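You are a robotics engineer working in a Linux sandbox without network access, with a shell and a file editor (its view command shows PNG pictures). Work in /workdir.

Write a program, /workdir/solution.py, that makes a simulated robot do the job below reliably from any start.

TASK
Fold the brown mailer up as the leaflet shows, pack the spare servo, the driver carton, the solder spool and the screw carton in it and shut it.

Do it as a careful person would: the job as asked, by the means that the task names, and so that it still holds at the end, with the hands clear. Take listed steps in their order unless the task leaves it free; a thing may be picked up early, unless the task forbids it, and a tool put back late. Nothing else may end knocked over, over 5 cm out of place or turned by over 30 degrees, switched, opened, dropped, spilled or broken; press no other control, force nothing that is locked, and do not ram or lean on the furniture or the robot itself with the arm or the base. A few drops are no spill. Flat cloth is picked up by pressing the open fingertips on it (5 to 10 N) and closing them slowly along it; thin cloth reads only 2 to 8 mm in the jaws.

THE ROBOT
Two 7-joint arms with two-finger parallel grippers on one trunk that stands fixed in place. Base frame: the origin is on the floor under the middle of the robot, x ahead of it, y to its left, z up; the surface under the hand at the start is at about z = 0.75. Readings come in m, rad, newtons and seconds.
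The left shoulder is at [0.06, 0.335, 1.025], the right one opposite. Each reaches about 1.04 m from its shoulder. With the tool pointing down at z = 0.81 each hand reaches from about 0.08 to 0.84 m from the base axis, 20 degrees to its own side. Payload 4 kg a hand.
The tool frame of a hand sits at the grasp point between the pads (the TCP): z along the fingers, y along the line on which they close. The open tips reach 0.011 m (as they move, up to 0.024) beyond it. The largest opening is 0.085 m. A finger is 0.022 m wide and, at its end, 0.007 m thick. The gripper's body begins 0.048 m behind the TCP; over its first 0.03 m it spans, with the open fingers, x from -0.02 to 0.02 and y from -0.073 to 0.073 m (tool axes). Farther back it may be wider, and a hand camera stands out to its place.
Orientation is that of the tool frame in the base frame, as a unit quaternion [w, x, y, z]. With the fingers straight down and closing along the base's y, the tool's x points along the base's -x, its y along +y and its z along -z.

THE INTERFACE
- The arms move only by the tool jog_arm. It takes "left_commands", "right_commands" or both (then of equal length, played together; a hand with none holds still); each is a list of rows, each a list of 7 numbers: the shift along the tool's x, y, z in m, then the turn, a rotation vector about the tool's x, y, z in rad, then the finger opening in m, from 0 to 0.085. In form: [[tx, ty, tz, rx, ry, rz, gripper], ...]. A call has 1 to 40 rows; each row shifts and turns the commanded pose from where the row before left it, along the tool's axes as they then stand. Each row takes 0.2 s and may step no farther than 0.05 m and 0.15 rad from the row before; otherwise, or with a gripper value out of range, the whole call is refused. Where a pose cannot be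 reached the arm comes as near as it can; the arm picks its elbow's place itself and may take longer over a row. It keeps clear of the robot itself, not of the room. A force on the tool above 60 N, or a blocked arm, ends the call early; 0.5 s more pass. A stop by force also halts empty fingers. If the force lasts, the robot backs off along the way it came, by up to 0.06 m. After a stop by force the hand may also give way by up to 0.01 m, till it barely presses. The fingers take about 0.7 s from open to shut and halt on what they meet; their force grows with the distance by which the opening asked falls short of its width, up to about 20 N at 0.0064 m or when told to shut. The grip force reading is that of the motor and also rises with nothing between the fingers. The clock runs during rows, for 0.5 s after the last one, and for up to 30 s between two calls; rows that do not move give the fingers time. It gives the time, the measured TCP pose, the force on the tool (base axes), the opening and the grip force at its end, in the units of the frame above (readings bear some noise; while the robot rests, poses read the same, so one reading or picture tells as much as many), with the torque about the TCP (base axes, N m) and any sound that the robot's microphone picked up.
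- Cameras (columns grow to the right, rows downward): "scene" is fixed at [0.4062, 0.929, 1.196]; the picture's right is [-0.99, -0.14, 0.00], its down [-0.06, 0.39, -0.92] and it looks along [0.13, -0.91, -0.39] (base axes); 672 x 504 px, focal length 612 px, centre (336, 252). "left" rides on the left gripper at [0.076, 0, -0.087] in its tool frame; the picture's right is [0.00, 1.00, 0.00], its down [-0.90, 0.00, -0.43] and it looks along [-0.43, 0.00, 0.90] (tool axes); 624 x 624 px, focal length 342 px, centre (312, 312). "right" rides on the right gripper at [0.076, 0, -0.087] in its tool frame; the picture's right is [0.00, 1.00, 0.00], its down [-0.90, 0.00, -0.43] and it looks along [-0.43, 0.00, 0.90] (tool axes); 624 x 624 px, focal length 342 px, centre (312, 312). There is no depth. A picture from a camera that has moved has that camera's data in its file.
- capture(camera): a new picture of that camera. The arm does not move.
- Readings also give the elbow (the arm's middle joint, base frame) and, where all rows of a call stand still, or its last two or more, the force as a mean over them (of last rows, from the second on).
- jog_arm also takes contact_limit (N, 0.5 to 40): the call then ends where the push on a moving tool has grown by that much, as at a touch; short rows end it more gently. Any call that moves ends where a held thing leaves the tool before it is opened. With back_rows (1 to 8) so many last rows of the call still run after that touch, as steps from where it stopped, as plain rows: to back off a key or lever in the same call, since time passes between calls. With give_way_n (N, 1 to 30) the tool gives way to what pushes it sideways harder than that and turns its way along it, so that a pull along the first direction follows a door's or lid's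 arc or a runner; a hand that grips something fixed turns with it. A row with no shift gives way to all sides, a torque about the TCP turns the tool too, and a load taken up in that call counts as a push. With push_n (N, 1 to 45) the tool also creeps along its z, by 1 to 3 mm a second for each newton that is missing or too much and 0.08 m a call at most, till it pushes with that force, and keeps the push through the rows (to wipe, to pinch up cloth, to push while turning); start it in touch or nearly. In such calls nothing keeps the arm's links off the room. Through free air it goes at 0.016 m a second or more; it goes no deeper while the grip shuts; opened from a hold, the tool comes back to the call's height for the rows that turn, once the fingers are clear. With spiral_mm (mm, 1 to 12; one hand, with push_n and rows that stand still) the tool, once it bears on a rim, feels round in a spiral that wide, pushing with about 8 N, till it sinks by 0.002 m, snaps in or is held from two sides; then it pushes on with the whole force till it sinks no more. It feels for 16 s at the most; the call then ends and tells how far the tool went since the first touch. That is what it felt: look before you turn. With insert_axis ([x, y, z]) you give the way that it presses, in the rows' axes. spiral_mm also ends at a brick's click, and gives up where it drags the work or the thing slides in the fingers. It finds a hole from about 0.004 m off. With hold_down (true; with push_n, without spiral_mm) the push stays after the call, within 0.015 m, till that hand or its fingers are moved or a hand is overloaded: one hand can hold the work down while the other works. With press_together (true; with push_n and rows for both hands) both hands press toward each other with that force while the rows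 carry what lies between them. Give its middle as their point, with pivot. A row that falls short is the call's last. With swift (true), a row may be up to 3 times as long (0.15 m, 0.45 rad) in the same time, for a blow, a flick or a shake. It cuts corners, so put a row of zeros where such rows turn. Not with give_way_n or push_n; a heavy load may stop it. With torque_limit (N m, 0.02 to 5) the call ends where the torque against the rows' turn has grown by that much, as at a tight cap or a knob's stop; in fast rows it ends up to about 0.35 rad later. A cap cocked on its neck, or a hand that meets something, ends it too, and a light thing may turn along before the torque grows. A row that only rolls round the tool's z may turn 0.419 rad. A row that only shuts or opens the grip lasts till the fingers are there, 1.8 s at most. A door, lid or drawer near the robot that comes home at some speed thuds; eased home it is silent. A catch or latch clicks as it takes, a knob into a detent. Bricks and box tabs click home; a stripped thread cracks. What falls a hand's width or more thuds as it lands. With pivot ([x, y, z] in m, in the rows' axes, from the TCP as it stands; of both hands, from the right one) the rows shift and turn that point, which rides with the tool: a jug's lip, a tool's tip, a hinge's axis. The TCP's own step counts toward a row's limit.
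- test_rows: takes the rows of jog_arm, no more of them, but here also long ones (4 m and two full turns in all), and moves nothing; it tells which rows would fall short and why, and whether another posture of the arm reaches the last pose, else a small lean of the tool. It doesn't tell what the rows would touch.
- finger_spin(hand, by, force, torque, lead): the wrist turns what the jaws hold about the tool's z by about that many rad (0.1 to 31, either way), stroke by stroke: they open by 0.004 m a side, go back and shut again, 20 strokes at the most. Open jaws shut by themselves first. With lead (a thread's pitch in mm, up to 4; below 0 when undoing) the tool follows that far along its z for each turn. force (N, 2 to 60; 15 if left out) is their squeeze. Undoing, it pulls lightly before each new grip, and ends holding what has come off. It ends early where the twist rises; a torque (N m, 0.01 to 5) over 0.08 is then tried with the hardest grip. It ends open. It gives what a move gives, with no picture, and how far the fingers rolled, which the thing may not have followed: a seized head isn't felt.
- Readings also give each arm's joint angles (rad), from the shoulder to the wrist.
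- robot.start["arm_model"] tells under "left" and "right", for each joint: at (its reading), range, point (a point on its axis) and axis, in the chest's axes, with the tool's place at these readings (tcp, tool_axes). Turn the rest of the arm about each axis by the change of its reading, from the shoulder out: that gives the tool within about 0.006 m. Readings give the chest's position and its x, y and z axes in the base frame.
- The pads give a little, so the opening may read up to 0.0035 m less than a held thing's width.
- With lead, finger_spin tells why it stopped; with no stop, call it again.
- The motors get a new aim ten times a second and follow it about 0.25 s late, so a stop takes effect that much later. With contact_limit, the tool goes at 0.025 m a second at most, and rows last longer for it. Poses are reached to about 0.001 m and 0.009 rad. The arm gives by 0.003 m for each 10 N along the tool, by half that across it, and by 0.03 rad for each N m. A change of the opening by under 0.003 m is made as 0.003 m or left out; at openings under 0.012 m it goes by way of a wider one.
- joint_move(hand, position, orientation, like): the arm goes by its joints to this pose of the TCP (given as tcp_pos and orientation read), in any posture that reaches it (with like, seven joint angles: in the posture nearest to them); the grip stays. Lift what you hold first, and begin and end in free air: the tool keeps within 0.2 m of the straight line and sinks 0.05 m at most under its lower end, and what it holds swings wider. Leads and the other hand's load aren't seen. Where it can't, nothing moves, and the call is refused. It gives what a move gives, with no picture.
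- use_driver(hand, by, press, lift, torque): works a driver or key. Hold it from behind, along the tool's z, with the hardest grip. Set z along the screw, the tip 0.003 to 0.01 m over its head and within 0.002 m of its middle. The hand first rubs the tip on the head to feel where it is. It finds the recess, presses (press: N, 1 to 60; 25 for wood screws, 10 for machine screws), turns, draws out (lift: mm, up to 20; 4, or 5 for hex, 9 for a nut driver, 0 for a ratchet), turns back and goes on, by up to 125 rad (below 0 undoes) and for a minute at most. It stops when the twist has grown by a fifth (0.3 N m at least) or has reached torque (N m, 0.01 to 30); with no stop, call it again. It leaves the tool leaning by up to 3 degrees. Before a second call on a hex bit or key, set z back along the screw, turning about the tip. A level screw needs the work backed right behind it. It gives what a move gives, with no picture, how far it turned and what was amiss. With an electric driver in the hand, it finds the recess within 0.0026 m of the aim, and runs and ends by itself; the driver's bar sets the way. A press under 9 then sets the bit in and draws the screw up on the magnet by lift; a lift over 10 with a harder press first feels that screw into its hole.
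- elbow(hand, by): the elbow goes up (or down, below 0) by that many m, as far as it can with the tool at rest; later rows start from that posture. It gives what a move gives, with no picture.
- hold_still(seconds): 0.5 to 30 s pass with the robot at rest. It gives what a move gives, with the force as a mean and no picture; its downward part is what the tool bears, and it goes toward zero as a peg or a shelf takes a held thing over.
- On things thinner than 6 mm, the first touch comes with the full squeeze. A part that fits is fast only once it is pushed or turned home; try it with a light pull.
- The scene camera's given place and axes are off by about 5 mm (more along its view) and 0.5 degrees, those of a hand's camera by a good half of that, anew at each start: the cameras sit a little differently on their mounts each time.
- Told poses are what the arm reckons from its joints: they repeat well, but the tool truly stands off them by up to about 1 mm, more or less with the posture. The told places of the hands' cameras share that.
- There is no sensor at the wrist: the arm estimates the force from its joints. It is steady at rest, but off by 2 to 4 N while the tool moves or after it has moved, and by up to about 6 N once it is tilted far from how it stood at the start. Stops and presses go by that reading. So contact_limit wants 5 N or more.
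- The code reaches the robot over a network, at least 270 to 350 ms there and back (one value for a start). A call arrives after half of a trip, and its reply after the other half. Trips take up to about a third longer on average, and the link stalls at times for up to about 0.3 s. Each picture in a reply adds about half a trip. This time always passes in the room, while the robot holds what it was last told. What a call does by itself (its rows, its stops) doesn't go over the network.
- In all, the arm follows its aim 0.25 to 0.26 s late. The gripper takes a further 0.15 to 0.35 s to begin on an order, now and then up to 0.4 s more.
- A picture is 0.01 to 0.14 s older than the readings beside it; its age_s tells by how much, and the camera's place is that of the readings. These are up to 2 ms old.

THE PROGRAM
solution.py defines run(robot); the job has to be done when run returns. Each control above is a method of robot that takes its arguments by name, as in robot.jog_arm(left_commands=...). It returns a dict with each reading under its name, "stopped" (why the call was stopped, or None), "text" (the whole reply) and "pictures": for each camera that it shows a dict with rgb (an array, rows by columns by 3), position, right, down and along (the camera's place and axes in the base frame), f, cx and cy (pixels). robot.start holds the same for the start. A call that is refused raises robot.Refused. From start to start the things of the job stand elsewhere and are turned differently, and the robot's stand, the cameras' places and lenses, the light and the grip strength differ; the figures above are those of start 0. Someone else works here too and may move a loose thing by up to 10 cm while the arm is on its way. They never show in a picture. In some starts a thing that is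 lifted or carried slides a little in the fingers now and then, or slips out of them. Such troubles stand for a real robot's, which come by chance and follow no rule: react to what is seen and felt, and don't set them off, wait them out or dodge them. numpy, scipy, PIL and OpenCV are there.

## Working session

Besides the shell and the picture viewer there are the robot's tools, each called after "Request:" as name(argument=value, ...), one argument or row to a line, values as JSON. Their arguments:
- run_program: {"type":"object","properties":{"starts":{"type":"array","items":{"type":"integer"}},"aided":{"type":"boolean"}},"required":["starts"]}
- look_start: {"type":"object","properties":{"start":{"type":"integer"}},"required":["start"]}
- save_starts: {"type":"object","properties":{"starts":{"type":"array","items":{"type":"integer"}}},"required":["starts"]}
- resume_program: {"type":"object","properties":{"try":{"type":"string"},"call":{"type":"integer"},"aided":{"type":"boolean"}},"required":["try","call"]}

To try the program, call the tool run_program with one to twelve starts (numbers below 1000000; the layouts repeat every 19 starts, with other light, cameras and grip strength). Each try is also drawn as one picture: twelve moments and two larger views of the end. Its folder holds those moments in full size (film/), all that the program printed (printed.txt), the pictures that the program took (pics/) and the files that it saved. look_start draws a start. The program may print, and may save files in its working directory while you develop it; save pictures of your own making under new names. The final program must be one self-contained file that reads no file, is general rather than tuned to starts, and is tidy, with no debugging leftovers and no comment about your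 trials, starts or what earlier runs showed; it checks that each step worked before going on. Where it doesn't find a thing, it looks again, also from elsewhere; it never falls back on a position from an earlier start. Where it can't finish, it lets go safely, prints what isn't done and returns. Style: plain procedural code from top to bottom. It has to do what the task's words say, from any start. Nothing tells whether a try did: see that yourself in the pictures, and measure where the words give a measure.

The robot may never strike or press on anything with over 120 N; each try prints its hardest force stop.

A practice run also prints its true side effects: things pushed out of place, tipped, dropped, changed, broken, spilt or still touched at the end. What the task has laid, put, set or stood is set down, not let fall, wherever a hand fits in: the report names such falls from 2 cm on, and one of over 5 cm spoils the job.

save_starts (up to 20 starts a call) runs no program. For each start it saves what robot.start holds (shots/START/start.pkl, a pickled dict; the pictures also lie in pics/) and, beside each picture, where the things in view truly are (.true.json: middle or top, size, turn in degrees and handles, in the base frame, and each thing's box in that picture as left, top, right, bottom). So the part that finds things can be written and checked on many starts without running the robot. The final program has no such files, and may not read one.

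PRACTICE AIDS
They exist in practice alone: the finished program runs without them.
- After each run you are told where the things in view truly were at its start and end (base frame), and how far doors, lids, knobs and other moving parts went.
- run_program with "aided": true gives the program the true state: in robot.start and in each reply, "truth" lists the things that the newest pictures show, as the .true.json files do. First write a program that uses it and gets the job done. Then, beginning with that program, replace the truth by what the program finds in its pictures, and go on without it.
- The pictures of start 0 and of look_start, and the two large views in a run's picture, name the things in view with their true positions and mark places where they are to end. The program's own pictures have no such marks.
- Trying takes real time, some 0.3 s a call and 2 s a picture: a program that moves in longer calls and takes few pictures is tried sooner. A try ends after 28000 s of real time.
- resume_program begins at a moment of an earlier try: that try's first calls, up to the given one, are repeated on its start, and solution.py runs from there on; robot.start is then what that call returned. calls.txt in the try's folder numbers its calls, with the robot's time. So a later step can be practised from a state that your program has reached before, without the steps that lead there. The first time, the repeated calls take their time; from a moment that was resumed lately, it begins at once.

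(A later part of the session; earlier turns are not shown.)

Request:
run_program(
  starts=[100,101,102,103,104,106,107,109,110,111],
)

```text
start 100: the program ran to its end; ended at 841 s after 360 calls; force stops 0; side effects: none; picture: runs/075_start100/film.png
truly, at the start (base frame, m): brown mailer middle [0.39, 0.251, 0.751], turned -92.0 degrees; spare servo middle [0.503, -0.059, 0.766], turned -87.0 degrees; brown mailer inside top [0.394, 0.251, 0.753], turned -92.0 degrees; driver carton middle [0.507, -0.143, 0.764], turned -87.0 degrees; solder spool middle [0.413, -0.064, 0.765], turned -87.0 degrees; screw carton middle [0.417, -0.148, 0.764], turned -87.0 degrees; picking board middle [0.46, -0.103, 0.753], turned -87.0 degrees; brown mailer left lid wing middle [0.558, 0.339, 0.751], turned to 0.0 degrees (shut 90.0, open 0.0); brown mailer left back ear middle [0.475, 0.352, 0.751], turned to 0.0 degrees (shut 90.0, open 0.0); brown mailer lid middle [0.554, 0.246, 0.751], turned to -0.0 degrees (shut 90.0, open 0.0); brown mailer back wall middle [0.473, 0.248, 0.751], turned to -0.0 degrees (shut 90.0, open 0.0); brown mailer left outer wall middle [0.393, 0.363, 0.751], turned to -0.0 degrees (shut 90.0, open 0.0); brown mailer left wall top middle [0.394, 0.396, 0.751], turned to 0.0 degrees (shut 90.0, open 0.0); brown mailer left inner wall middle [0.395, 0.427, 0.751], turned to 0.0 degrees (shut 90.0, open 0.0); brown mailer tuck flap middle [0.632, 0.244, 0.751], turned to -0.0 degrees (shut 90.0, open 0.0); orange t-shirt middle [0.665, -0.364, 0.789], its own corners (two of the hem, then the upper outer ends) [[0.67, -0.283, 0.756], [0.688, -0.359, 0.755], [0.567, -0.38, 0.755], [0.738, -0.303, 0.757]], the middle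 of its top edge [0.613, -0.456, 0.756], 17% lying open
truly, at the end (base frame, m): brown mailer right wall top middle [0.387, 0.089, 0.809], turned to 93.3 degrees (shut 90.0, open 0.0); brown mailer left wall top middle [0.382, 0.25, 0.809], turned to 92.3 degrees (shut 90.0, open 0.0); brown mailer right outer wall middle [0.388, 0.086, 0.781], turned to 89.5 degrees (shut 90.0, open 0.0); brown mailer left front ear middle [0.352, 0.249, 0.779], turned to 89.5 degrees (shut 90.0, open 0.0); brown mailer right inner wall middle [0.387, 0.093, 0.781], turned to 86.0 degrees (shut 90.0, open 0.0); brown mailer left outer wall middle [0.382, 0.253, 0.781], turned to 89.5 degrees (shut 90.0, open 0.0); brown mailer right lid wing middle [0.388, 0.101, 0.786], turned to 98.4 degrees (shut 90.0, open 0.0); brown mailer left inner wall middle [0.382, 0.246, 0.781], turned to 86.9 degrees (shut 90.0, open 0.0); brown mailer left lid wing middle [0.383, 0.239, 0.786], turned to 98.2 degrees (shut 90.0, open 0.0); brown mailer lid middle [0.385, 0.17, 0.807], turned to 91.4 degrees (shut 90.0, open 0.0); picking board middle [0.46, -0.103, 0.753], turned -87.0 degrees; brown mailer front wall middle [0.331, 0.168, 0.78], turned to 89.3 degrees (shut 90.0, open 0.0); brown mailer tuck flap middle [0.334, 0.168, 0.779], turned to 88.1 degrees (shut 90.0, open 0.0); brown mailer back wall middle [0.438, 0.171, 0.781], turned to 91.1 degrees (shut 90.0, open 0.0)
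truly, parts that move: brown mailer left lid wing turns from 90 (shut) to 0 (open) degrees: 0 at the start, 0 to 172 on the way, 98.2 at the end; brown mailer left back ear turns from 90 (shut) to 0 (open) degrees: 0 at the start, -52.6 to 147.4 on the way, 89.5 at the end; brown mailer lid turns from 90 (shut) to 0 (open) degrees: -0 at the start, -41.6 to 91.4 on the way, 91.4 at the end; brown mailer back wall turns from 90 (shut) to 0 (open) degrees: -0 at the start, -0 to 154.4 on the way, 91.1 at the end; brown mailer left outer wall turns from 90 (shut) to 0 (open) degrees: -0 at the start, -0 to 90.5 on the way, 89.5 at the end; brown mailer left wall top turns from 90 (shut) to 0 (open) degrees: 0 at the start, 0 to 99.2 on the way, 92.3 at the end; brown mailer left inner wall turns from 90 (shut) to 0 (open) degrees: 0 at the start, 0 to 108.7 on the way, 86.9 at the end; brown mailer tuck flap turns from 90 (shut) to 0 (open) degrees: -0 at the start, -31.9 to 120 on the way, 88.1 at the end
The mailer is folded, packed and shut.

start 101: the program ran to its end; ended at 831 s after 367 calls; force stops 0; side effects: none; picture: runs/075_start101/film.png
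truly, at the start (base frame, m): brown mailer middle [0.439, 0.159, 0.751], turned -168.0 degrees; spare servo middle [0.545, -0.168, 0.766], turned -90.0 degrees; brown mailer inside top [0.44, 0.155, 0.753], turned -168.0 degrees; driver carton middle [0.545, -0.252, 0.764], turned -90.0 degrees; solder spool middle [0.455, -0.168, 0.765], turned -90.0 degrees; screw carton middle [0.455, -0.252, 0.764], turned -90.0 degrees; brown mailer left outer wall middle [0.549, 0.181, 0.751], turned to -0.0 degrees (shut 90.0, open 0.0); picking board middle [0.5, -0.21, 0.753], turned -90.0 degrees; brown mailer left wall top middle [0.581, 0.188, 0.751], turned to 0.0 degrees (shut 90.0, open 0.0); brown mailer left front ear middle [0.524, 0.26, 0.751], turned to -0.0 degrees (shut 90.0, open 0.0); brown mailer left back ear middle [0.557, 0.1, 0.751], turned to 0.0 degrees (shut 90.0, open 0.0); brown mailer left inner wall middle [0.612, 0.194, 0.751], turned to 0.0 degrees (shut 90.0, open 0.0); brown mailer front wall middle [0.422, 0.24, 0.751], turned to 0.0 degrees (shut 90.0, open 0.0); brown mailer back wall middle [0.455, 0.077, 0.751], turned to -0.0 degrees (shut 90.0, open 0.0); orange t-shirt middle [0.715, -0.464, 0.789], its own corners (two of the hem, then the upper outer ends) [[0.72, -0.383, 0.756], [0.738, -0.459, 0.755], [0.617, -0.48, 0.755], [0.788, -0.403, 0.757]], the middle of its top edge [0.663, -0.556, 0.756], 17% lying open; brown mailer left lid wing middle [0.563, 0.016, 0.751], turned to 0.0 degrees (shut 90.0, open 0.0)
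truly, at the end (base frame, m): brown mailer middle [0.38, 0.17, 0.751], turned -89.0 degrees; brown mailer right wall top middle [0.382, 0.089, 0.809], turned to 93.1 degrees (shut 90.0, open 0.0); brown mailer left wall top middle [0.379, 0.25, 0.809], turned to 92.3 degrees (shut 90.0, open 0.0); brown mailer right outer wall middle [0.382, 0.086, 0.781], turned to 89.5 degrees (shut 90.0, open 0.0); brown mailer left front ear middle [0.348, 0.249, 0.779], turned to 89.5 degrees (shut 90.0, open 0.0); brown mailer left outer wall middle [0.378, 0.253, 0.781], turned to 89.5 degrees (shut 90.0, open 0.0); brown mailer right inner wall middle [0.382, 0.093, 0.781], turned to 86.2 degrees (shut 90.0, open 0.0); brown mailer right lid wing middle [0.382, 0.101, 0.786], turned to 98.4 degrees (shut 90.0, open 0.0); brown mailer left inner wall middle [0.379, 0.246, 0.781], turned to 87.0 degrees (shut 90.0, open 0.0); brown mailer left lid wing middle [0.38, 0.239, 0.786], turned to 97.9 degrees (shut 90.0, open 0.0); brown mailer lid middle [0.381, 0.17, 0.807], turned to 91.4 degrees (shut 90.0, open 0.0); brown mailer front wall middle [0.326, 0.169, 0.78], turned to 89.3 degrees (shut 90.0, open 0.0); brown mailer tuck flap middle [0.329, 0.169, 0.779], turned to 88.1 degrees (shut 90.0, open 0.0); brown mailer back wall middle [0.433, 0.171, 0.781], turned to 91.1 degrees (shut 90.0, open 0.0); picking board middle [0.5, -0.21, 0.753], turned -90.0 degrees
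truly, parts that move: brown mailer left outer wall turns from 90 (shut) to 0 (open) degrees: -0 at the start, -0 to 90.4 on the way, 89.5 at the end; brown mailer left wall top turns from 90 (shut) to 0 (open) degrees: 0 at the start, 0 to 99.3 on the way, 92.3 at the end; brown mailer left front ear turns from 90 (shut) to 0 (open) degrees: -0 at the start, -21 to 151.2 on the way, 89.5 at the end; brown mailer left back ear turns from 90 (shut) to 0 (open) degrees: 0 at the start, -50.4 to 149.7 on the way, 89.5 at the end; brown mailer left inner wall turns from 90 (shut) to 0 (open) degrees: 0 at the start, 0 to 109.1 on the way, 87 at the end; brown mailer front wall turns from 90 (shut) to 0 (open) degrees: 0 at the start, 0 to 143.8 on the way, 89.3 at the end; brown mailer back wall turns from 90 (shut) to 0 (open) degrees: -0 at the start, -0 to 153.8 on the way, 91.1 at the end; brown mailer left lid wing turns from 90 (shut) to 0 (open) degrees: 0 at the start, 0 to 172 on the way, 97.9 at the end
The mailer is folded, packed and shut.

start 102: the program ran to its end; ended at 837 s after 369 calls; force stops 0; side effects: none; picture: runs/075_start102/film.png
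truly, at the start (base frame, m): brown mailer middle [0.322, 0.162, 0.751], turned -108.0 degrees; spare servo middle [0.457, -0.166, 0.766], turned 160.0 degrees; brown mailer inside top [0.325, 0.161, 0.753], turned -108.0 degrees; driver carton middle [0.378, -0.136, 0.764], turned 160.0 degrees; solder spool middle [0.488, -0.081, 0.765], turned 160.0 degrees; screw carton middle [0.409, -0.052, 0.764], turned 160.0 degrees; orange t-shirt middle [0.615, -0.364, 0.789], its own corners (two of the hem, then the upper outer ends) [[0.62, -0.283, 0.756], [0.638, -0.359, 0.755], [0.517, -0.38, 0.755], [0.688, -0.303, 0.757]], the middle of its top edge [0.563, -0.456, 0.756], 17% lying open; shirt tub middle [0.605, -0.355, 0.79], turned -180.0 degrees; picking board middle [0.433, -0.109, 0.753], turned 160.0 degrees; brown mailer back wall middle [0.401, 0.136, 0.751], turned to -0.0 degrees (shut 90.0, open 0.0); brown mailer left back ear middle [0.432, 0.235, 0.751], turned to 0.0 degrees (shut 90.0, open 0.0); brown mailer lid middle [0.478, 0.11, 0.751], turned to -0.0 degrees (shut 90.0, open 0.0); brown mailer left lid wing middle [0.508, 0.199, 0.751], turned to 0.0 degrees (shut 90.0, open 0.0); brown mailer left outer wall middle [0.357, 0.269, 0.751], turned to -0.0 degrees (shut 90.0, open 0.0); brown mailer right back ear middle [0.366, 0.038, 0.751], turned to 0.0 degrees (shut 90.0, open 0.0); brown mailer left wall top middle [0.368, 0.3, 0.751], turned to 0.0 degrees (shut 90.0, open 0.0)
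truly, at the end (base frame, m): brown mailer right wall top middle [0.383, 0.094, 0.809], turned to 92.4 degrees (shut 90.0, open 0.0); brown mailer left wall top middle [0.378, 0.254, 0.809], turned to 92.3 degrees (shut 90.0, open 0.0); brown mailer right front ear middle [0.352, 0.093, 0.779], turned to 89.5 degrees (shut 90.0, open 0.0); brown mailer right outer wall middle [0.383, 0.09, 0.781], turned to 89.5 degrees (shut 90.0, open 0.0); brown mailer left outer wall middle [0.378, 0.257, 0.781], turned to 89.5 degrees (shut 90.0, open 0.0); brown mailer right inner wall middle [0.382, 0.098, 0.781], turned to 86.9 degrees (shut 90.0, open 0.0); brown mailer right lid wing middle [0.383, 0.105, 0.786], turned to 97.0 degrees (shut 90.0, open 0.0); brown mailer left inner wall middle [0.378, 0.25, 0.781], turned to 87.0 degrees (shut 90.0, open 0.0); brown mailer left lid wing middle [0.379, 0.243, 0.786], turned to 97.9 degrees (shut 90.0, open 0.0); picking board middle [0.446, -0.106, 0.753], turned 153.0 degrees; brown mailer lid middle [0.381, 0.174, 0.807], turned to 91.3 degrees (shut 90.0, open 0.0); brown mailer front wall middle [0.326, 0.172, 0.78], turned to 89.2 degrees (shut 90.0, open 0.0); brown mailer tuck flap middle [0.329, 0.173, 0.779], turned to 88.2 degrees (shut 90.0, open 0.0); brown mailer back wall middle [0.434, 0.175, 0.781], turned to 91.2 degrees (shut 90.0, open 0.0); mailer leaflet middle [0.75, 0.238, 0.883], turned -90.0 degrees
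truly, parts that move: brown mailer back wall turns from 90 (shut) to 0 (open) degrees: -0 at the start, -0.1 to 155 on the way, 91.2 at the end; brown mailer left back ear turns from 90 (shut) to 0 (open) degrees: 0 at the start, -54.5 to 149.2 on the way, 89.5 at the end; brown mailer lid turns from 90 (shut) to 0 (open) degrees: -0 at the start, -41.7 to 91.3 on the way, 91.3 at the end; brown mailer left lid wing turns from 90 (shut) to 0 (open) degrees: 0 at the start, 0 to 172 on the way, 97.9 at the end; brown mailer left outer wall turns from 90 (shut) to 0 (open) degrees: -0 at the start, -0 to 90.4 on the way, 89.5 at the end; brown mailer right back ear turns from 90 (shut) to 0 (open) degrees: 0 at the start, -54.5 to 150.3 on the way, 89.7 at the end; brown mailer left wall top turns from 90 (shut) to 0 (open) degrees: 0 at the start, 0 to 99.3 on the way, 92.3 at the end; brown mailer right lid wing turns from 90 (shut) to 0 (open) degrees: 0 at the start, 0 to 172 on the way, 97 at the end
The mailer is folded, packed and shut.

start 103: the program ran to its end; ended at 898 s after 372 calls; force stops 0; side effects: none; picture: runs/075_start103/film.png
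truly, at the start (base frame, m): brown mailer middle [0.403, 0.184, 0.751], turned -50.0 degrees; spare servo middle [0.431, -0.074, 0.766], turned -90.0 degrees; brown mailer inside top [0.406, 0.186, 0.753], turned -50.0 degrees; driver carton middle [0.432, -0.158, 0.764], turned -90.0 degrees; solder spool middle [0.341, -0.075, 0.765], turned -90.0 degrees; screw carton middle [0.342, -0.159, 0.764], turned -90.0 degrees; picking board middle [0.387, -0.117, 0.753], turned -90.0 degrees; brown mailer back wall middle [0.467, 0.237, 0.751], turned to -0.0 degrees (shut 90.0, open 0.0); brown mailer lid middle [0.53, 0.289, 0.751], turned to -0.0 degrees (shut 90.0, open 0.0); brown mailer left back ear middle [0.4, 0.316, 0.751], turned to 0.0 degrees (shut 90.0, open 0.0); brown mailer left lid wing middle [0.471, 0.361, 0.751], turned to 0.0 degrees (shut 90.0, open 0.0); brown mailer right back ear middle [0.532, 0.156, 0.751], turned to 0.0 degrees (shut 90.0, open 0.0); brown mailer right lid wing middle [0.59, 0.217, 0.751], turned to 0.0 degrees (shut 90.0, open 0.0); orange t-shirt middle [0.665, -0.414, 0.789], its own corners (two of the hem, then the upper outer ends) [[0.67, -0.333, 0.756], [0.688, -0.409, 0.755], [0.567, -0.43, 0.755], [0.738, -0.353, 0.757]], the middle of its top edge [0.613, -0.506, 0.756], 17% lying open; brown mailer tuck flap middle [0.59, 0.338, 0.751], turned to -0.0 degrees (shut 90.0, open 0.0); brown mailer left outer wall middle [0.332, 0.27, 0.751], turned to -0.0 degrees (shut 90.0, open 0.0)
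truly, at the end (base frame, m): brown mailer middle [0.375, 0.163, 0.751], turned -89.0 degrees; spare servo middle [0.431, -0.074, 0.766], turned -90.0 degrees; brown mailer inside top [0.379, 0.163, 0.753], turned -89.0 degrees; driver carton middle [0.432, -0.158, 0.764], turned -90.0 degrees; solder spool middle [0.341, -0.075, 0.765], turned -90.0 degrees; screw carton middle [0.342, -0.159, 0.764], turned -90.0 degrees; brown mailer right lid wing middle [0.41, 0.094, 0.863], turned to 97.3 degrees (shut 90.0, open 0.0); brown mailer tuck flap middle [0.408, 0.164, 0.928], turned to 56.6 degrees (shut 90.0, open 0.0); brown mailer lid middle [0.429, 0.164, 0.862], turned to 0.3 degrees (shut 90.0, open 0.0); brown mailer left lid wing middle [0.407, 0.233, 0.863], turned to 97.5 degrees (shut 90.0, open 0.0); brown mailer right wall top middle [0.377, 0.083, 0.809], turned to 92.1 degrees (shut 90.0, open 0.0); brown mailer right back ear middle [0.407, 0.083, 0.779], turned to 89.5 degrees (shut 90.0, open 0.0); brown mailer right outer wall middle [0.377, 0.079, 0.781], turned to 89.5 degrees (shut 90.0, open 0.0); brown mailer right inner wall middle [0.377, 0.086, 0.781], turned to 87.1 degrees (shut 90.0, open 0.0); brown mailer right front ear middle [0.346, 0.082, 0.779], turned to 89.5 degrees (shut 90.0, open 0.0); brown mailer left wall top middle [0.373, 0.243, 0.809], turned to 92.4 degrees (shut 90.0, open 0.0)
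truly, parts that move: brown mailer back wall turns from 90 (shut) to 0 (open) degrees: -0 at the start, -0 to 154.7 on the way, 89.8 at the end; brown mailer lid turns from 90 (shut) to 0 (open) degrees: -0 at the start, -3 to 6.8 on the way, 0.3 at the end; brown mailer left back ear turns from 90 (shut) to 0 (open) degrees: 0 at the start, -53.6 to 150.4 on the way, 89.5 at the end; brown mailer left lid wing turns from 90 (shut) to 0 (open) degrees: 0 at the start, 0 to 172 on the way, 97.5 at the end; brown mailer right back ear turns from 90 (shut) to 0 (open) degrees: 0 at the start, -53.6 to 149.2 on the way, 89.5 at the end; brown mailer right lid wing turns from 90 (shut) to 0 (open) degrees: 0 at the start, 0 to 172 on the way, 97.3 at the end; brown mailer tuck flap turns from 90 (shut) to 0 (open) degrees: -0 at the start, -31.9 to 113.3 on the way, 56.6 at the end; brown mailer left outer wall turns from 90 (shut) to 0 (open) degrees: -0 at the start, -0 to 90.4 on the way, 89.5 at the end
While trying to lock the right side wall and fold the right wing: the finger did not get under a side wall
While trying to fold the left wing and the tuck flap: the lid does not stay back
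While trying to fold the left wing and the tuck flap: the lid does not stay back
While trying to fold the left wing and the tuck flap: the lid does not stay back
While trying to fold the left wing and the tuck flap: the lid does not stay back
Not done: fold the left wing and the tuck flap; pack the spare servo; pack the driver carton; pack the solder spool; pack the screw carton; shut the lid

start 104: the program ran to its end; ended at 855 s after 386 calls; force stops 0; side effects: none; picture: runs/075_start104/film.png
truly, at the start (base frame, m): brown mailer middle [0.455, 0.071, 0.751], turned 4.0 degrees; spare servo middle [0.541, -0.204, 0.766], turned -136.0 degrees; brown mailer inside top [0.455, 0.075, 0.753], turned 4.0 degrees; driver carton middle [0.48, -0.262, 0.764], turned -136.0 degrees; solder spool middle [0.478, -0.139, 0.765], turned -136.0 degrees; screw carton middle [0.418, -0.198, 0.764], turned -136.0 degrees; picking board middle [0.479, -0.201, 0.753], turned -136.0 degrees; brown mailer back wall middle [0.449, 0.154, 0.751], turned to -0.0 degrees (shut 90.0, open 0.0); brown mailer left back ear middle [0.345, 0.145, 0.751], turned to 0.0 degrees (shut 90.0, open 0.0); brown mailer lid middle [0.442, 0.235, 0.751], turned to -0.0 degrees (shut 90.0, open 0.0); brown mailer right back ear middle [0.552, 0.161, 0.751], turned to 0.0 degrees (shut 90.0, open 0.0); brown mailer left outer wall middle [0.343, 0.063, 0.751], turned to -0.0 degrees (shut 90.0, open 0.0); brown mailer right outer wall middle [0.567, 0.08, 0.751], turned to -0.0 degrees (shut 90.0, open 0.0); brown mailer front wall middle [0.461, -0.011, 0.751], turned to 0.0 degrees (shut 90.0, open 0.0); brown mailer left lid wing middle [0.349, 0.229, 0.751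], turned to 0.0 degrees (shut 90.0, open 0.0); brown mailer left wall top middle [0.311, 0.06, 0.751], turned to 0.0 degrees (shut 90.0, open 0.0)
truly, at the end (base frame, m): brown mailer right wall top middle [0.384, 0.093, 0.809], turned to 92.5 degrees (shut 90.0, open 0.0); brown mailer left wall top middle [0.377, 0.254, 0.809], turned to 92.3 degrees (shut 90.0, open 0.0); brown mailer right outer wall middle [0.384, 0.09, 0.781], turned to 89.5 degrees (shut 90.0, open 0.0); brown mailer left front ear middle [0.347, 0.252, 0.779], turned to 89.5 degrees (shut 90.0, open 0.0); brown mailer left outer wall middle [0.377, 0.257, 0.781], turned to 89.5 degrees (shut 90.0, open 0.0); brown mailer right inner wall middle [0.384, 0.097, 0.781], turned to 86.8 degrees (shut 90.0, open 0.0); brown mailer right lid wing middle [0.384, 0.105, 0.786], turned to 97.8 degrees (shut 90.0, open 0.0); brown mailer left inner wall middle [0.377, 0.25, 0.781], turned to 87.0 degrees (shut 90.0, open 0.0); brown mailer left lid wing middle [0.378, 0.243, 0.786], turned to 98.1 degrees (shut 90.0, open 0.0); brown mailer lid middle [0.381, 0.174, 0.807], turned to 91.2 degrees (shut 90.0, open 0.0); brown mailer front wall middle [0.326, 0.171, 0.78], turned to 89.1 degrees (shut 90.0, open 0.0); brown mailer tuck flap middle [0.329, 0.171, 0.779], turned to 88.3 degrees (shut 90.0, open 0.0); brown mailer back wall middle [0.434, 0.176, 0.781], turned to 91.3 degrees (shut 90.0, open 0.0); picking board middle [0.479, -0.201, 0.753], turned -136.0 degrees
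truly, parts that move: brown mailer back wall turns from 90 (shut) to 0 (open) degrees: -0 at the start, -0 to 154.4 on the way, 91.3 at the end; brown mailer left back ear turns from 90 (shut) to 0 (open) degrees: 0 at the start, -52.5 to 150.5 on the way, 89.5 at the end; brown mailer lid turns from 90 (shut) to 0 (open) degrees: -0 at the start, -40.9 to 91.3 on the way, 91.2 at the end; brown mailer right back ear turns from 90 (shut) to 0 (open) degrees: 0 at the start, -52.5 to 142.2 on the way, 89.5 at the end; brown mailer left outer wall turns from 90 (shut) to 0 (open) degrees: -0 at the start, -0 to 90.5 on the way, 89.5 at the end; brown mailer right outer wall turns from 90 (shut) to 0 (open) degrees: -0 at the start, -0.3 to 90.5 on the way, 89.5 at the end; brown mailer front wall turns from 90 (shut) to 0 (open) degrees: 0 at the start, 0 to 144.2 on the way, 89.1 at the end; brown mailer left lid wing turns from 90 (shut) to 0 (open) degrees: 0 at the start, 0 to 172 on the way, 98.1 at the end
The mailer is folded, packed and shut.

start 106: the program ran to its end; ended at 841 s after 365 calls; force stops 0; side effects: none; picture: runs/075_start106/film.png
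truly, at the start (base frame, m): brown mailer middle [0.367, 0.147, 0.751], turned -123.0 degrees; spare servo middle [0.514, -0.151, 0.766], turned -90.0 degrees; brown mailer inside top [0.37, 0.145, 0.753], turned -123.0 degrees; driver carton middle [0.514, -0.235, 0.764], turned -90.0 degrees; solder spool middle [0.424, -0.151, 0.765], turned -90.0 degrees; screw carton middle [0.424, -0.235, 0.764], turned -90.0 degrees; orange t-shirt middle [0.665, -0.464, 0.789], its own corners (two of the hem, then the upper outer ends) [[0.67, -0.383, 0.756], [0.688, -0.459, 0.755], [0.567, -0.48, 0.755], [0.738, -0.403, 0.757]], the middle of its top edge [0.612, -0.556, 0.756], 17% lying open; shirt tub middle [0.655, -0.455, 0.79], turned 180.0 degrees; picking board middle [0.469, -0.193, 0.753], turned -90.0 degrees; brown mailer back wall middle [0.437, 0.102, 0.751], turned to -0.0 degrees (shut 90.0, open 0.0); brown mailer left back ear middle [0.492, 0.189, 0.751], turned to 0.0 degrees (shut 90.0, open 0.0); brown mailer left outer wall middle [0.429, 0.242, 0.751], turned to -0.0 degrees (shut 90.0, open 0.0); brown mailer left wall top middle [0.447, 0.269, 0.751], turned to 0.0 degrees (shut 90.0, open 0.0); brown mailer left lid wing middle [0.556, 0.135, 0.751], turned to 0.0 degrees (shut 90.0, open 0.0); brown mailer lid middle [0.505, 0.057, 0.751], turned to -0.0 degrees (shut 90.0, open 0.0); brown mailer front wall middle [0.298, 0.193, 0.751], turned to 0.0 degrees (shut 90.0, open 0.0)
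truly, at the end (base frame, m): brown mailer right wall top middle [0.38, 0.095, 0.809], turned to 93.4 degrees (shut 90.0, open 0.0); brown mailer left wall top middle [0.373, 0.255, 0.809], turned to 92.3 degrees (shut 90.0, open 0.0); brown mailer right outer wall middle [0.38, 0.091, 0.781], turned to 89.5 degrees (shut 90.0, open 0.0); brown mailer left outer wall middle [0.372, 0.258, 0.781], turned to 89.5 degrees (shut 90.0, open 0.0); brown mailer left front ear middle [0.342, 0.254, 0.779], turned to 89.5 degrees (shut 90.0, open 0.0); brown mailer right inner wall middle [0.379, 0.099, 0.781], turned to 85.9 degrees (shut 90.0, open 0.0); brown mailer right lid wing middle [0.38, 0.106, 0.786], turned to 98.2 degrees (shut 90.0, open 0.0); brown mailer left inner wall middle [0.373, 0.251, 0.781], turned to 86.9 degrees (shut 90.0, open 0.0); brown mailer left lid wing middle [0.374, 0.244, 0.786], turned to 98.2 degrees (shut 90.0, open 0.0); brown mailer lid middle [0.376, 0.175, 0.807], turned to 91.4 degrees (shut 90.0, open 0.0); brown mailer front wall middle [0.322, 0.173, 0.78], turned to 89.3 degrees (shut 90.0, open 0.0); brown mailer tuck flap middle [0.325, 0.173, 0.779], turned to 88.2 degrees (shut 90.0, open 0.0); brown mailer back wall middle [0.429, 0.177, 0.781], turned to 91.1 degrees (shut 90.0, open 0.0); picking board middle [0.469, -0.193, 0.753], turned -90.0 degrees
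truly, parts that move: brown mailer back wall turns from 90 (shut) to 0 (open) degrees: -0 at the start, -0 to 154.6 on the way, 91.1 at the end; brown mailer left back ear turns from 90 (shut) to 0 (open) degrees: 0 at the start, -53.1 to 148 on the way, 89.5 at the end; brown mailer left outer wall turns from 90 (shut) to 0 (open) degrees: -0 at the start, -0 to 90.4 on the way, 89.5 at the end; brown mailer left wall top turns from 90 (shut) to 0 (open) degrees: 0 at the start, 0 to 99.4 on the way, 92.3 at the end; brown mailer left lid wing turns from 90 (shut) to 0 (open) degrees: 0 at the start, 0 to 172 on the way, 98.2 at the end; brown mailer lid turns from 90 (shut) to 0 (open) degrees: -0 at the start, -41.4 to 91.4 on the way, 91.4 at the end; brown mailer front wall turns from 90 (shut) to 0 (open) degrees: 0 at the start, 0 to 143.7 on the way, 89.3 at the end; brown mailer right lid wing turns from 90 (shut) to 0 (open) degrees: 0 at the start, 0 to 172 on the way, 98.2 at the end
The mailer is folded, packed and shut.

start 107: the program ran to its end; ended at 874 s after 372 calls; force stops 0; side effects: none; picture: runs/075_start107/film.png
truly, at the start (base frame, m): brown mailer middle [0.49, 0.14, 0.751], turned -156.0 degrees; spare servo middle [0.59, -0.243, 0.766], turned -94.0 degrees; brown mailer inside top [0.491, 0.137, 0.753], turned -156.0 degrees; driver carton middle [0.585, -0.327, 0.764], turned -94.0 degrees; solder spool middle [0.5, -0.238, 0.765], turned -94.0 degrees; screw carton middle [0.495, -0.322, 0.764], turned -94.0 degrees; brown mailer back wall middle [0.524, 0.064, 0.751], turned to -0.0 degrees (shut 90.0, open 0.0); brown mailer left back ear middle [0.618, 0.108, 0.751], turned to 0.0 degrees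 (shut 90.0, open 0.0); brown mailer left outer wall middle [0.592, 0.186, 0.751], turned to -0.0 degrees (shut 90.0, open 0.0); brown mailer lid middle [0.557, -0.01, 0.751], turned to -0.0 degrees (shut 90.0, open 0.0); brown mailer left wall top middle [0.622, 0.199, 0.751], turned to 0.0 degrees (shut 90.0, open 0.0); brown mailer front wall middle [0.456, 0.216, 0.751], turned to 0.0 degrees (shut 90.0, open 0.0); brown mailer right back ear middle [0.428, 0.024, 0.751], turned to 0.0 degrees (shut 90.0, open 0.0); brown mailer left lid wing middle [0.642, 0.028, 0.751], turned to 0.0 degrees (shut 90.0, open 0.0); brown mailer right outer wall middle [0.387, 0.095, 0.751], turned to -0.0 degrees (shut 90.0, open 0.0); brown mailer left front ear middle [0.551, 0.257, 0.751], turned to -0.0 degrees (shut 90.0, open 0.0)
truly, at the end (base frame, m): brown mailer right wall top middle [0.377, 0.09, 0.809], turned to 92.5 degrees (shut 90.0, open 0.0); brown mailer left wall top middle [0.377, 0.25, 0.81], turned to 90.4 degrees (shut 90.0, open 0.0); brown mailer right front ear middle [0.347, 0.09, 0.779], turned to 89.5 degrees (shut 90.0, open 0.0); brown mailer right outer wall middle [0.377, 0.087, 0.781], turned to 89.5 degrees (shut 90.0, open 0.0); brown mailer left front ear middle [0.347, 0.25, 0.779], turned to 89.5 degrees (shut 90.0, open 0.0); brown mailer left outer wall middle [0.377, 0.254, 0.781], turned to 89.5 degrees (shut 90.0, open 0.0); brown mailer right inner wall middle [0.377, 0.094, 0.781], turned to 86.8 degrees (shut 90.0, open 0.0); brown mailer right lid wing middle [0.378, 0.101, 0.786], turned to 98.2 degrees (shut 90.0, open 0.0); brown mailer left inner wall middle [0.377, 0.247, 0.781], turned to 88.9 degrees (shut 90.0, open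 0.0); brown mailer left lid wing middle [0.378, 0.239, 0.786], turned to 97.9 degrees (shut 90.0, open 0.0); brown mailer lid middle [0.378, 0.17, 0.807], turned to 91.4 degrees (shut 90.0, open 0.0); brown mailer front wall middle [0.323, 0.17, 0.78], turned to 89.3 degrees (shut 90.0, open 0.0); brown mailer tuck flap middle [0.326, 0.17, 0.779], turned to 88.1 degrees (shut 90.0, open 0.0); brown mailer back wall middle [0.431, 0.17, 0.781], turned to 91.1 degrees (shut 90.0, open 0.0); picking board middle [0.543, -0.282, 0.753], turned -94.0 degrees
truly, parts that move: brown mailer back wall turns from 90 (shut) to 0 (open) degrees: -0 at the start, -0 to 154.5 on the way, 91.1 at the end; brown mailer left back ear turns from 90 (shut) to 0 (open) degrees: 0 at the start, -52.8 to 147.6 on the way, 89.5 at the end; brown mailer left outer wall turns from 90 (shut) to 0 (open) degrees: -0 at the start, -0 to 90.5 on the way, 89.5 at the end; brown mailer lid turns from 90 (shut) to 0 (open) degrees: -0 at the start, -41.3 to 91.5 on the way, 91.4 at the end; brown mailer left wall top turns from 90 (shut) to 0 (open) degrees: 0 at the start, 0 to 99.2 on the way, 90.4 at the end; brown mailer front wall turns from 90 (shut) to 0 (open) degrees: 0 at the start, 0 to 145 on the way, 89.3 at the end; brown mailer right back ear turns from 90 (shut) to 0 (open) degrees: 0 at the start, -52.8 to 148.5 on the way, 90 at the end; brown mailer left lid wing turns from 90 (shut) to 0 (open) degrees: 0 at the start, 0 to 172 on the way, 97.9 at the end
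The mailer is folded, packed and shut.

start 109: the program ran to its end; ended at 864 s after 378 calls; force stops 0; side effects: none; picture: runs/075_start109/film.png
truly, at the start (base frame, m): brown mailer middle [0.359, 0.238, 0.751], turned -83.0 degrees; spare servo middle [0.445, -0.059, 0.766], turned -85.0 degrees; brown mailer inside top [0.363, 0.239, 0.753], turned -83.0 degrees; driver carton middle [0.452, -0.142, 0.764], turned -85.0 degrees; solder spool middle [0.355, -0.066, 0.765], turned -85.0 degrees; screw carton middle [0.362, -0.15, 0.764], turned -85.0 degrees; brown mailer lid middle [0.522, 0.259, 0.751], turned to -0.0 degrees (shut 90.0, open 0.0); brown mailer back wall middle [0.441, 0.249, 0.751], turned to -0.0 degrees (shut 90.0, open 0.0); brown mailer right lid wing middle [0.534, 0.166, 0.751], turned to 0.0 degrees (shut 90.0, open 0.0); brown mailer right back ear middle [0.453, 0.146, 0.751], turned to 0.0 degrees (shut 90.0, open 0.0); brown mailer tuck flap middle [0.599, 0.269, 0.751], turned to -0.0 degrees (shut 90.0, open 0.0); brown mailer left lid wing middle [0.511, 0.351, 0.751], turned to 0.0 degrees (shut 90.0, open 0.0); brown mailer left back ear middle [0.426, 0.351, 0.751], turned to 0.0 degrees (shut 90.0, open 0.0); picking board middle [0.403, -0.104, 0.753], turned -85.0 degrees; brown mailer right outer wall middle [0.373, 0.126, 0.751], turned to -0.0 degrees (shut 90.0, open 0.0); brown mailer right wall top middle [0.377, 0.094, 0.751], turned to 0.0 degrees (shut 90.0, open 0.0)
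truly, at the end (base frame, m): brown mailer middle [0.383, 0.172, 0.751], turned -89.0 degrees; brown mailer right wall top middle [0.384, 0.092, 0.809], turned to 92.4 degrees (shut 90.0, open 0.0); brown mailer left wall top middle [0.382, 0.252, 0.809], turned to 92.4 degrees (shut 90.0, open 0.0); brown mailer right outer wall middle [0.384, 0.088, 0.781], turned to 89.5 degrees (shut 90.0, open 0.0); brown mailer left front ear middle [0.351, 0.251, 0.779], turned to 89.5 degrees (shut 90.0, open 0.0); brown mailer right inner wall middle [0.384, 0.095, 0.781], turned to 86.9 degrees (shut 90.0, open 0.0); brown mailer right lid wing middle [0.384, 0.103, 0.786], turned to 98.2 degrees (shut 90.0, open 0.0); brown mailer left outer wall middle [0.382, 0.255, 0.781], turned to 89.5 degrees (shut 90.0, open 0.0); brown mailer left inner wall middle [0.382, 0.248, 0.781], turned to 86.9 degrees (shut 90.0, open 0.0); brown mailer left lid wing middle [0.383, 0.241, 0.786], turned to 98.2 degrees (shut 90.0, open 0.0); picking board middle [0.403, -0.104, 0.753], turned -85.0 degrees; brown mailer lid middle [0.383, 0.172, 0.807], turned to 91.4 degrees (shut 90.0, open 0.0); brown mailer front wall middle [0.328, 0.171, 0.78], turned to 89.3 degrees (shut 90.0, open 0.0); brown mailer tuck flap middle [0.331, 0.171, 0.779], turned to 88.2 degrees (shut 90.0, open 0.0); brown mailer back wall middle [0.436, 0.172, 0.781], turned to 91.1 degrees (shut 90.0, open 0.0); mailer leaflet middle [0.757, 0.116, 0.883], turned -82.0 degrees
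truly, parts that move: brown mailer lid turns from 90 (shut) to 0 (open) degrees: -0 at the start, -41.1 to 91.4 on the way, 91.4 at the end; brown mailer back wall turns from 90 (shut) to 0 (open) degrees: -0 at the start, -0 to 156.3 on the way, 91.1 at the end; brown mailer right lid wing turns from 90 (shut) to 0 (open) degrees: 0 at the start, 0 to 172 on the way, 98.2 at the end; brown mailer right back ear turns from 90 (shut) to 0 (open) degrees: 0 at the start, -59 to 142 on the way, 89.5 at the end; brown mailer tuck flap turns from 90 (shut) to 0 (open) degrees: -0 at the start, -32 to 113.3 on the way, 88.2 at the end; brown mailer left lid wing turns from 90 (shut) to 0 (open) degrees: 0 at the start, 0 to 172 on the way, 98.2 at the end; brown mailer left back ear turns from 90 (shut) to 0 (open) degrees: 0 at the start, -59 to 146.4 on the way, 89.5 at the end; brown mailer right outer wall turns from 90 (shut) to 0 (open) degrees: -0 at the start, -0.2 to 90.5 on the way, 89.5 at the end
The mailer is folded, packed and shut.

start 110: the program ran to its end; ended at 821 s after 367 calls; force stops 0; side effects: none; picture: runs/075_start110/film.png
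truly, at the start (base frame, m): brown mailer middle [0.485, 0.122, 0.751], turned -53.0 degrees; spare servo middle [0.361, -0.26, 0.766], turned 100.0 degrees; brown mailer inside top [0.488, 0.124, 0.753], turned -53.0 degrees; driver carton middle [0.346, -0.177, 0.764], turned 100.0 degrees; solder spool middle [0.449, -0.245, 0.765], turned 100.0 degrees; screw carton middle [0.435, -0.162, 0.764], turned 100.0 degrees; brown mailer back wall middle [0.551, 0.172, 0.751], turned to -0.0 degrees (shut 90.0, open 0.0); brown mailer right back ear middle [0.613, 0.088, 0.751], turned to 0.0 degrees (shut 90.0, open 0.0); brown mailer right outer wall middle [0.553, 0.032, 0.751], turned to -0.0 degrees (shut 90.0, open 0.0); brown mailer right wall top middle [0.573, 0.006, 0.751], turned to 0.0 degrees (shut 90.0, open 0.0); brown mailer front wall middle [0.419, 0.072, 0.751], turned to 0.0 degrees (shut 90.0, open 0.0); brown mailer lid middle [0.616, 0.221, 0.751], turned to -0.0 degrees (shut 90.0, open 0.0); brown mailer right front ear middle [0.483, -0.01, 0.751], turned to -0.0 degrees (shut 90.0, open 0.0); brown mailer left back ear middle [0.488, 0.254, 0.751], turned to 0.0 degrees (shut 90.0, open 0.0); brown mailer right lid wing middle [0.673, 0.147, 0.751], turned to 0.0 degrees (shut 90.0, open 0.0); brown mailer left outer wall middle [0.417, 0.211, 0.751], turned to -0.0 degrees (shut 90.0, open 0.0)
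truly, at the end (base frame, m): brown mailer right wall top middle [0.38, 0.088, 0.81], turned to 89.3 degrees (shut 90.0, open 0.0); brown mailer left wall top middle [0.377, 0.248, 0.809], turned to 92.4 degrees (shut 90.0, open 0.0); brown mailer right outer wall middle [0.38, 0.085, 0.781], turned to 89.5 degrees (shut 90.0, open 0.0); brown mailer left front ear middle [0.347, 0.248, 0.779], turned to 89.5 degrees (shut 90.0, open 0.0); brown mailer left outer wall middle [0.377, 0.252, 0.781], turned to 89.5 degrees (shut 90.0, open 0.0); brown mailer right inner wall middle [0.38, 0.092, 0.781], turned to 89.9 degrees (shut 90.0, open 0.0); brown mailer right lid wing middle [0.381, 0.099, 0.786], turned to 98.1 degrees (shut 90.0, open 0.0); brown mailer left inner wall middle [0.377, 0.245, 0.781], turned to 86.9 degrees (shut 90.0, open 0.0); brown mailer left lid wing middle [0.378, 0.237, 0.786], turned to 98.1 degrees (shut 90.0, open 0.0); brown mailer lid middle [0.379, 0.168, 0.807], turned to 91.3 degrees (shut 90.0, open 0.0); brown mailer front wall middle [0.324, 0.167, 0.78], turned to 89.2 degrees (shut 90.0, open 0.0); brown mailer tuck flap middle [0.327, 0.167, 0.779], turned to 88.3 degrees (shut 90.0, open 0.0); brown mailer back wall middle [0.432, 0.169, 0.781], turned to 91.3 degrees (shut 90.0, open 0.0); picking board middle [0.398, -0.211, 0.753], turned 100.0 degrees
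truly, parts that move: brown mailer back wall turns from 90 (shut) to 0 (open) degrees: -0 at the start, -0 to 154.3 on the way, 91.3 at the end; brown mailer right back ear turns from 90 (shut) to 0 (open) degrees: 0 at the start, -52.2 to 148 on the way, 89.5 at the end; brown mailer right outer wall turns from 90 (shut) to 0 (open) degrees: -0 at the start, -1.1 to 90.4 on the way, 89.5 at the end; brown mailer right wall top turns from 90 (shut) to 0 (open) degrees: 0 at the start, -0.5 to 99.4 on the way, 89.3 at the end; brown mailer front wall turns from 90 (shut) to 0 (open) degrees: 0 at the start, 0 to 143.9 on the way, 89.2 at the end; brown mailer lid turns from 90 (shut) to 0 (open) degrees: -0 at the start, -41.2 to 91.3 on the way, 91.3 at the end; brown mailer right front ear turns from 90 (shut) to 0 (open) degrees: -0 at the start, -21.1 to 151.4 on the way, 89.5 at the end; brown mailer left back ear turns from 90 (shut) to 0 (open) degrees: 0 at the start, -52.2 to 146.9 on the way, 89.5 at the end
The mailer is folded, packed and shut.

start 111: the program ran to its end; ended at 1333 s after 625 calls; force stops 0; side effects: none; picture: runs/075_start111/film.png
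truly, at the start (base frame, m): brown mailer middle [0.416, 0.099, 0.751], turned -96.0 degrees; spare servo middle [0.446, -0.197, 0.766], turned -89.0 degrees; brown mailer inside top [0.42, 0.099, 0.753], turned -96.0 degrees; driver carton middle [0.447, -0.281, 0.764], turned -89.0 degrees; solder spool middle [0.356, -0.198, 0.765], turned -89.0 degrees; screw carton middle [0.357, -0.282, 0.764], turned -89.0 degrees; brown mailer back wall middle [0.499, 0.091, 0.751], turned to -0.0 degrees (shut 90.0, open 0.0); brown mailer left back ear middle [0.508, 0.194, 0.751], turned to 0.0 degrees (shut 90.0, open 0.0); brown mailer left outer wall middle [0.427, 0.211, 0.751], turned to -0.0 degrees (shut 90.0, open 0.0); brown mailer front wall middle [0.334, 0.108, 0.751], turned to 0.0 degrees (shut 90.0, open 0.0); brown mailer right back ear middle [0.487, -0.012, 0.751], turned to 0.0 degrees (shut 90.0, open 0.0); brown mailer right outer wall middle [0.405, -0.013, 0.751], turned to -0.0 degrees (shut 90.0, open 0.0); brown mailer lid middle [0.58, 0.083, 0.751], turned to -0.0 degrees (shut 90.0, open 0.0); brown mailer left wall top middle [0.431, 0.243, 0.751], turned to 0.0 degrees (shut 90.0, open 0.0); brown mailer left front ear middle [0.345, 0.21, 0.751], turned to -0.0 degrees (shut 90.0, open 0.0); brown mailer right wall top middle [0.402, -0.045, 0.751], turned to 0.0 degrees (shut 90.0, open 0.0)
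truly, at the end (base frame, m): brown mailer middle [0.303, 0.173, 0.751], turned -50.0 degrees; spare servo middle [0.299, 0.211, 0.763], turned -50.0 degrees; brown mailer inside top [0.306, 0.176, 0.753], turned -50.0 degrees; driver carton middle [0.314, 0.118, 0.761], turned -50.0 degrees; solder spool middle [0.351, 0.163, 0.762], turned -52.0 degrees; screw carton middle [0.309, 0.135, 0.778], turned 41.0 degrees; brown mailer tuck flap middle [0.322, 0.189, 0.921], turned to 73.4 degrees (shut 90.0, open 0.0); brown mailer right lid wing middle [0.372, 0.137, 0.862], turned to 90.3 degrees (shut 90.0, open 0.0); brown mailer left lid wing middle [0.278, 0.251, 0.862], turned to 79.0 degrees (shut 90.0, open 0.0); brown mailer right wall top middle [0.354, 0.112, 0.809], turned to 92.4 degrees (shut 90.0, open 0.0); brown mailer lid middle [0.342, 0.206, 0.862], turned to 0.7 degrees (shut 90.0, open 0.0); brown mailer right outer wall middle [0.356, 0.109, 0.781], turned to 89.5 degrees (shut 90.0, open 0.0); brown mailer right inner wall middle [0.352, 0.114, 0.781], turned to 86.9 degrees (shut 90.0, open 0.0); brown mailer front wall middle [0.261, 0.139, 0.78], turned to 89.7 degrees (shut 90.0, open 0.0); brown mailer left wall top middle [0.252, 0.235, 0.809], turned to 94.9 degrees (shut 90.0, open 0.0); brown mailer back wall middle [0.344, 0.207, 0.781], turned to 91.1 degrees (shut 90.0, open 0.0)
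truly, parts that move: brown mailer back wall turns from 90 (shut) to 0 (open) degrees: -0 at the start, -0 to 152.9 on the way, 91.1 at the end; brown mailer left back ear turns from 90 (shut) to 0 (open) degrees: 0 at the start, -47.4 to 147.6 on the way, 89.5 at the end; brown mailer left outer wall turns from 90 (shut) to 0 (open) degrees: -0 at the start, -0 to 90.4 on the way, 89.6 at the end; brown mailer front wall turns from 90 (shut) to 0 (open) degrees: 0 at the start, 0 to 145.7 on the way, 89.7 at the end; brown mailer right back ear turns from 90 (shut) to 0 (open) degrees: 0 at the start, -47.4 to 148.8 on the way, 89.5 at the end; brown mailer right outer wall turns from 90 (shut) to 0 (open) degrees: -0 at the start, -0.1 to 90.5 on the way, 89.5 at the end; brown mailer lid turns from 90 (shut) to 0 (open) degrees: -0 at the start, -46.6 to 27.6 on the way, 0.7 at the end; brown mailer left wall top turns from 90 (shut) to 0 (open) degrees: 0 at the start, 0 to 99.3 on the way, 94.9 at the end
While trying to pack the spare servo: the mailer cannot be made out
While trying to pack the spare servo: the mailer cannot be made out
While trying to pack the spare servo: the spare servo could not be put in
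While trying to pack the spare servo: the mailer cannot be made out
While trying to shut the lid: the tuck flap stands on the front wall
While trying to shut the lid: the tuck flap stands on the front wall
While trying to shut the lid: a pose is out of reach
While trying to shut the lid: a pose is out of reach
Not done: shut the lid
```

```bash
cd /workdir; ls runs/075_start103/pics | grep png | tr '\n' ' ' | tail -c 900; echo; ls runs/075_start111/pics | grep png | tr '\n' ' ' | tail -c 2400; head -c 600 runs/075_start111/printed.txt
```

```text
 130_left.png 131_right.png 133_left.png 134_right.png 140_left.png 151_left.png 155_left.png 156_right.png 158_left.png 159_right.png 165_right.png 176_right.png 179_left.png 180_right.png 183_left.png 184_right.png 189_left.png 206_left.png 214_left.png 217_left.png 218_right.png 220_left.png 221_right.png 226_right.png 242_left.png 243_right.png 246_left.png 247_right.png 249_left.png 250_right.png 255_right.png 269_right.png 281_right.png 287_right.png 293_right.png 296_left.png 297_right.png 299_left.png 300_right.png 306_left.png 311_left.png 318_left.png 323_left.png 328_left.png 336_left.png 337_right.png 340_left.png 341_right.png 346_left.png 352_left.png 357_left.png 364_left.png 365_right.png 369_left.png 370_right.png 375_left.png 380_left.png 386_left.png 393_left.png 394_right.png 397_left.png 398_right.png 403_left.png 409_left.png 414_left.png 422_left.png 423_right.png 
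000_left.png 000_right.png 000_scene.png 005_left.png 006_right.png 010_left.png 013_left.png 015_left.png 023_right.png 027_right.png 031_right.png 042_left.png 043_right.png 052_left.png 053_right.png 057_left.png 058_right.png 081_left.png 082_right.png 104_left.png 106_right.png 127_left.png 128_right.png 131_left.png 132_right.png 138_left.png 149_left.png 153_left.png 154_right.png 156_left.png 157_right.png 163_right.png 175_right.png 178_left.png 180_right.png 182_left.png 183_right.png 188_left.png 205_left.png 213_left.png 216_left.png 217_right.png 219_left.png 220_right.png 226_right.png 244_right.png 256_right.png 262_right.png 268_right.png 271_left.png 272_right.png 274_left.png 275_right.png 281_left.png 286_left.png 293_left.png 298_left.png 301_left.png 302_right.png 307_right.png 310_right.png 312_right.png 315_left.png 321_left.png 322_right.png 323_right.png 325_right.png 328_right.png 331_right.png 334_left.png 336_left.png 338_left.png 346_left.png 347_right.png 352_left.png 353_right.png 358_left.png 362_left.png 363_right.png 373_left.png 374_right.png 375_right.png 377_right.png 380_right.png 382_right.png 384_right.png 387_right.png 389_right.png 392_left.png 395_left.png 397_left.png 405_left.png 406_right.png 409_left.png 410_right.png 416_left.png 419_left.png 420_right.png 425_right.png 428_right.png 430_right.png 433_left.png 444_left.png 445_right.png 446_right.png 449_left.png 450_right.png 451_right.png 453_right.png 456_right.png 458_right.png 460_right.png 463_right.png 465_right.png 467_right.png 470_right.png 472_right.png 475_right.png 478_right.png 480_right.png 482_right.png 485_right.png 487_right.png 493_left.png 494_right.png 498_left.png 499_right.png 500_right.png 502_right.png 506_right.png 508_right.png 510_right.png 513_right.png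 517_left.png 519_left.png 521_left.png 529_left.png 530_right.png 534_right.png 536_right.png 538_right.png 541_left.png 550_left.png 551_right.png 552_right.png 555_left.png 556_right.png 557_right.png 559_right.png 562_right.png 565_right.png 568_left.png 577_left.png 578_right.png 579_right.png 582_right.png 585_right.png 589_right.png 592_left.png 603_left.png 604_right.png 605_right.png 607_left.png 608_right.png 627_left.png 628_right.png 631_left.png 632_right.png 650_left.png 651_right.png 667_left.png 668_right.png 682_left.png 683_right.png While trying to pack the spare servo: the mailer cannot be made out
While trying to pack the spare servo: the mailer cannot be made out
While trying to pack the spare servo: the spare servo could not be put in
While trying to pack the spare servo: the mailer cannot be made out
While trying to shut the lid: the tuck flap stands on the front wall
While trying to shut the lid: the tuck flap stands on the front wall
While trying to shut the lid: a pose is out of reach
While trying to shut the lid: a pose is out of reach
Not done: shut the lid
```

View /workdir/runs/075_start103/film.png

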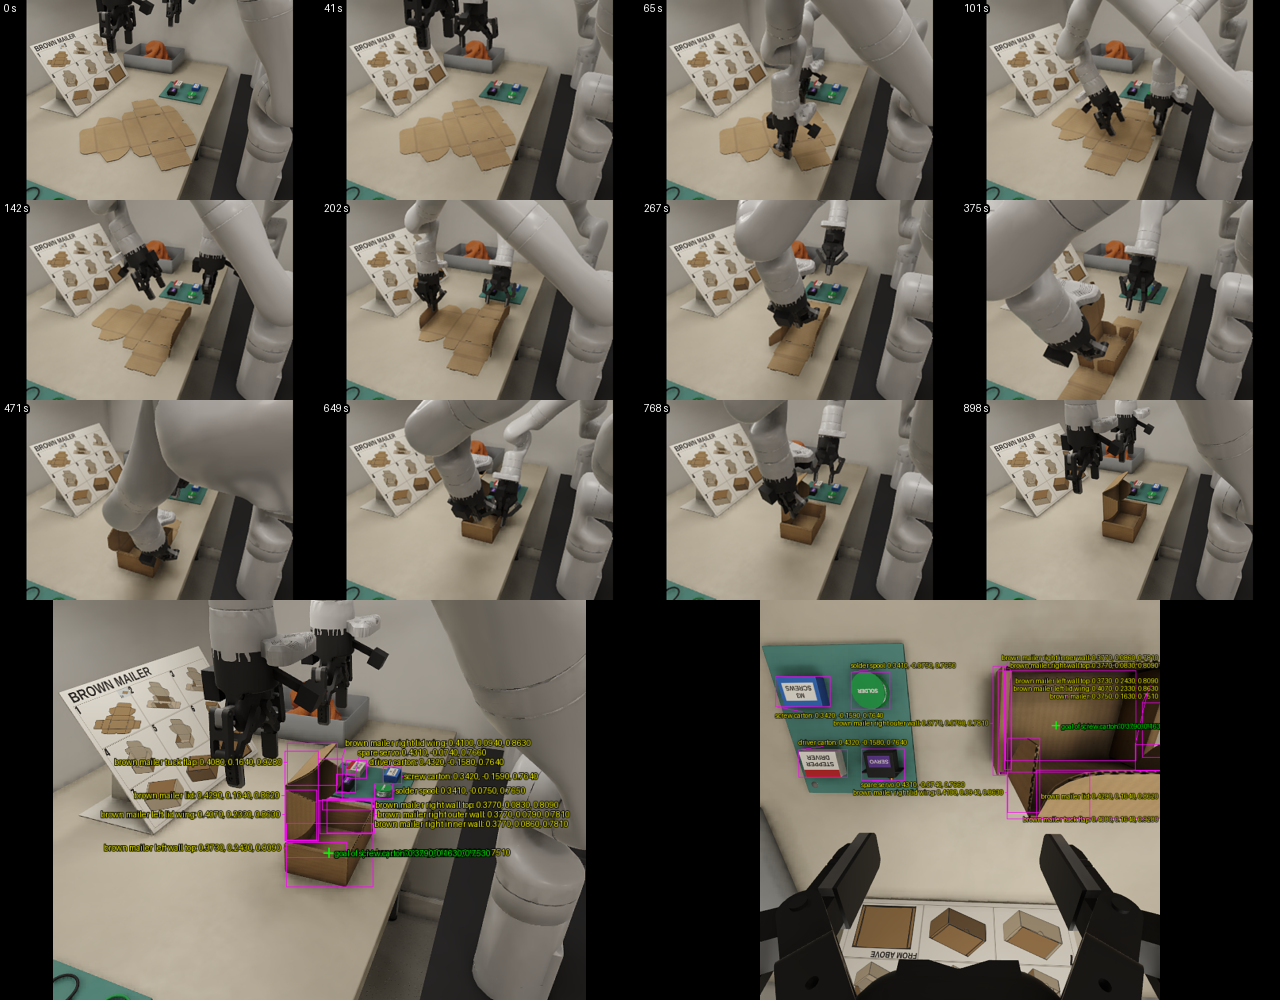

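```bash
cd /workdir; cat > mont.py <<'E'
import sys
from PIL import Image, ImageDraw
d=sys.argv[1]; ns=sys.argv[2:]; c=min(4,len(ns)); s=400
W=Image.new('RGB',(s*c,s*((len(ns)+c-1)//c)))
for i,n in enumerate(ns):
    m=Image.open(f'runs/{d}/pics/{n}.png').convert('RGB').resize((s,s)); ImageDraw.Draw(m).text((4,4),n,fill=(255,0,0)); W.paste(m,(s*(i%c),s*(i//c)))
W.save('t.png')
E
python3 mont.py 075_start103 130_left 242_left 296_left 299_left 306_left 311_left 318_left 323_left
```

```text
(no output)
```

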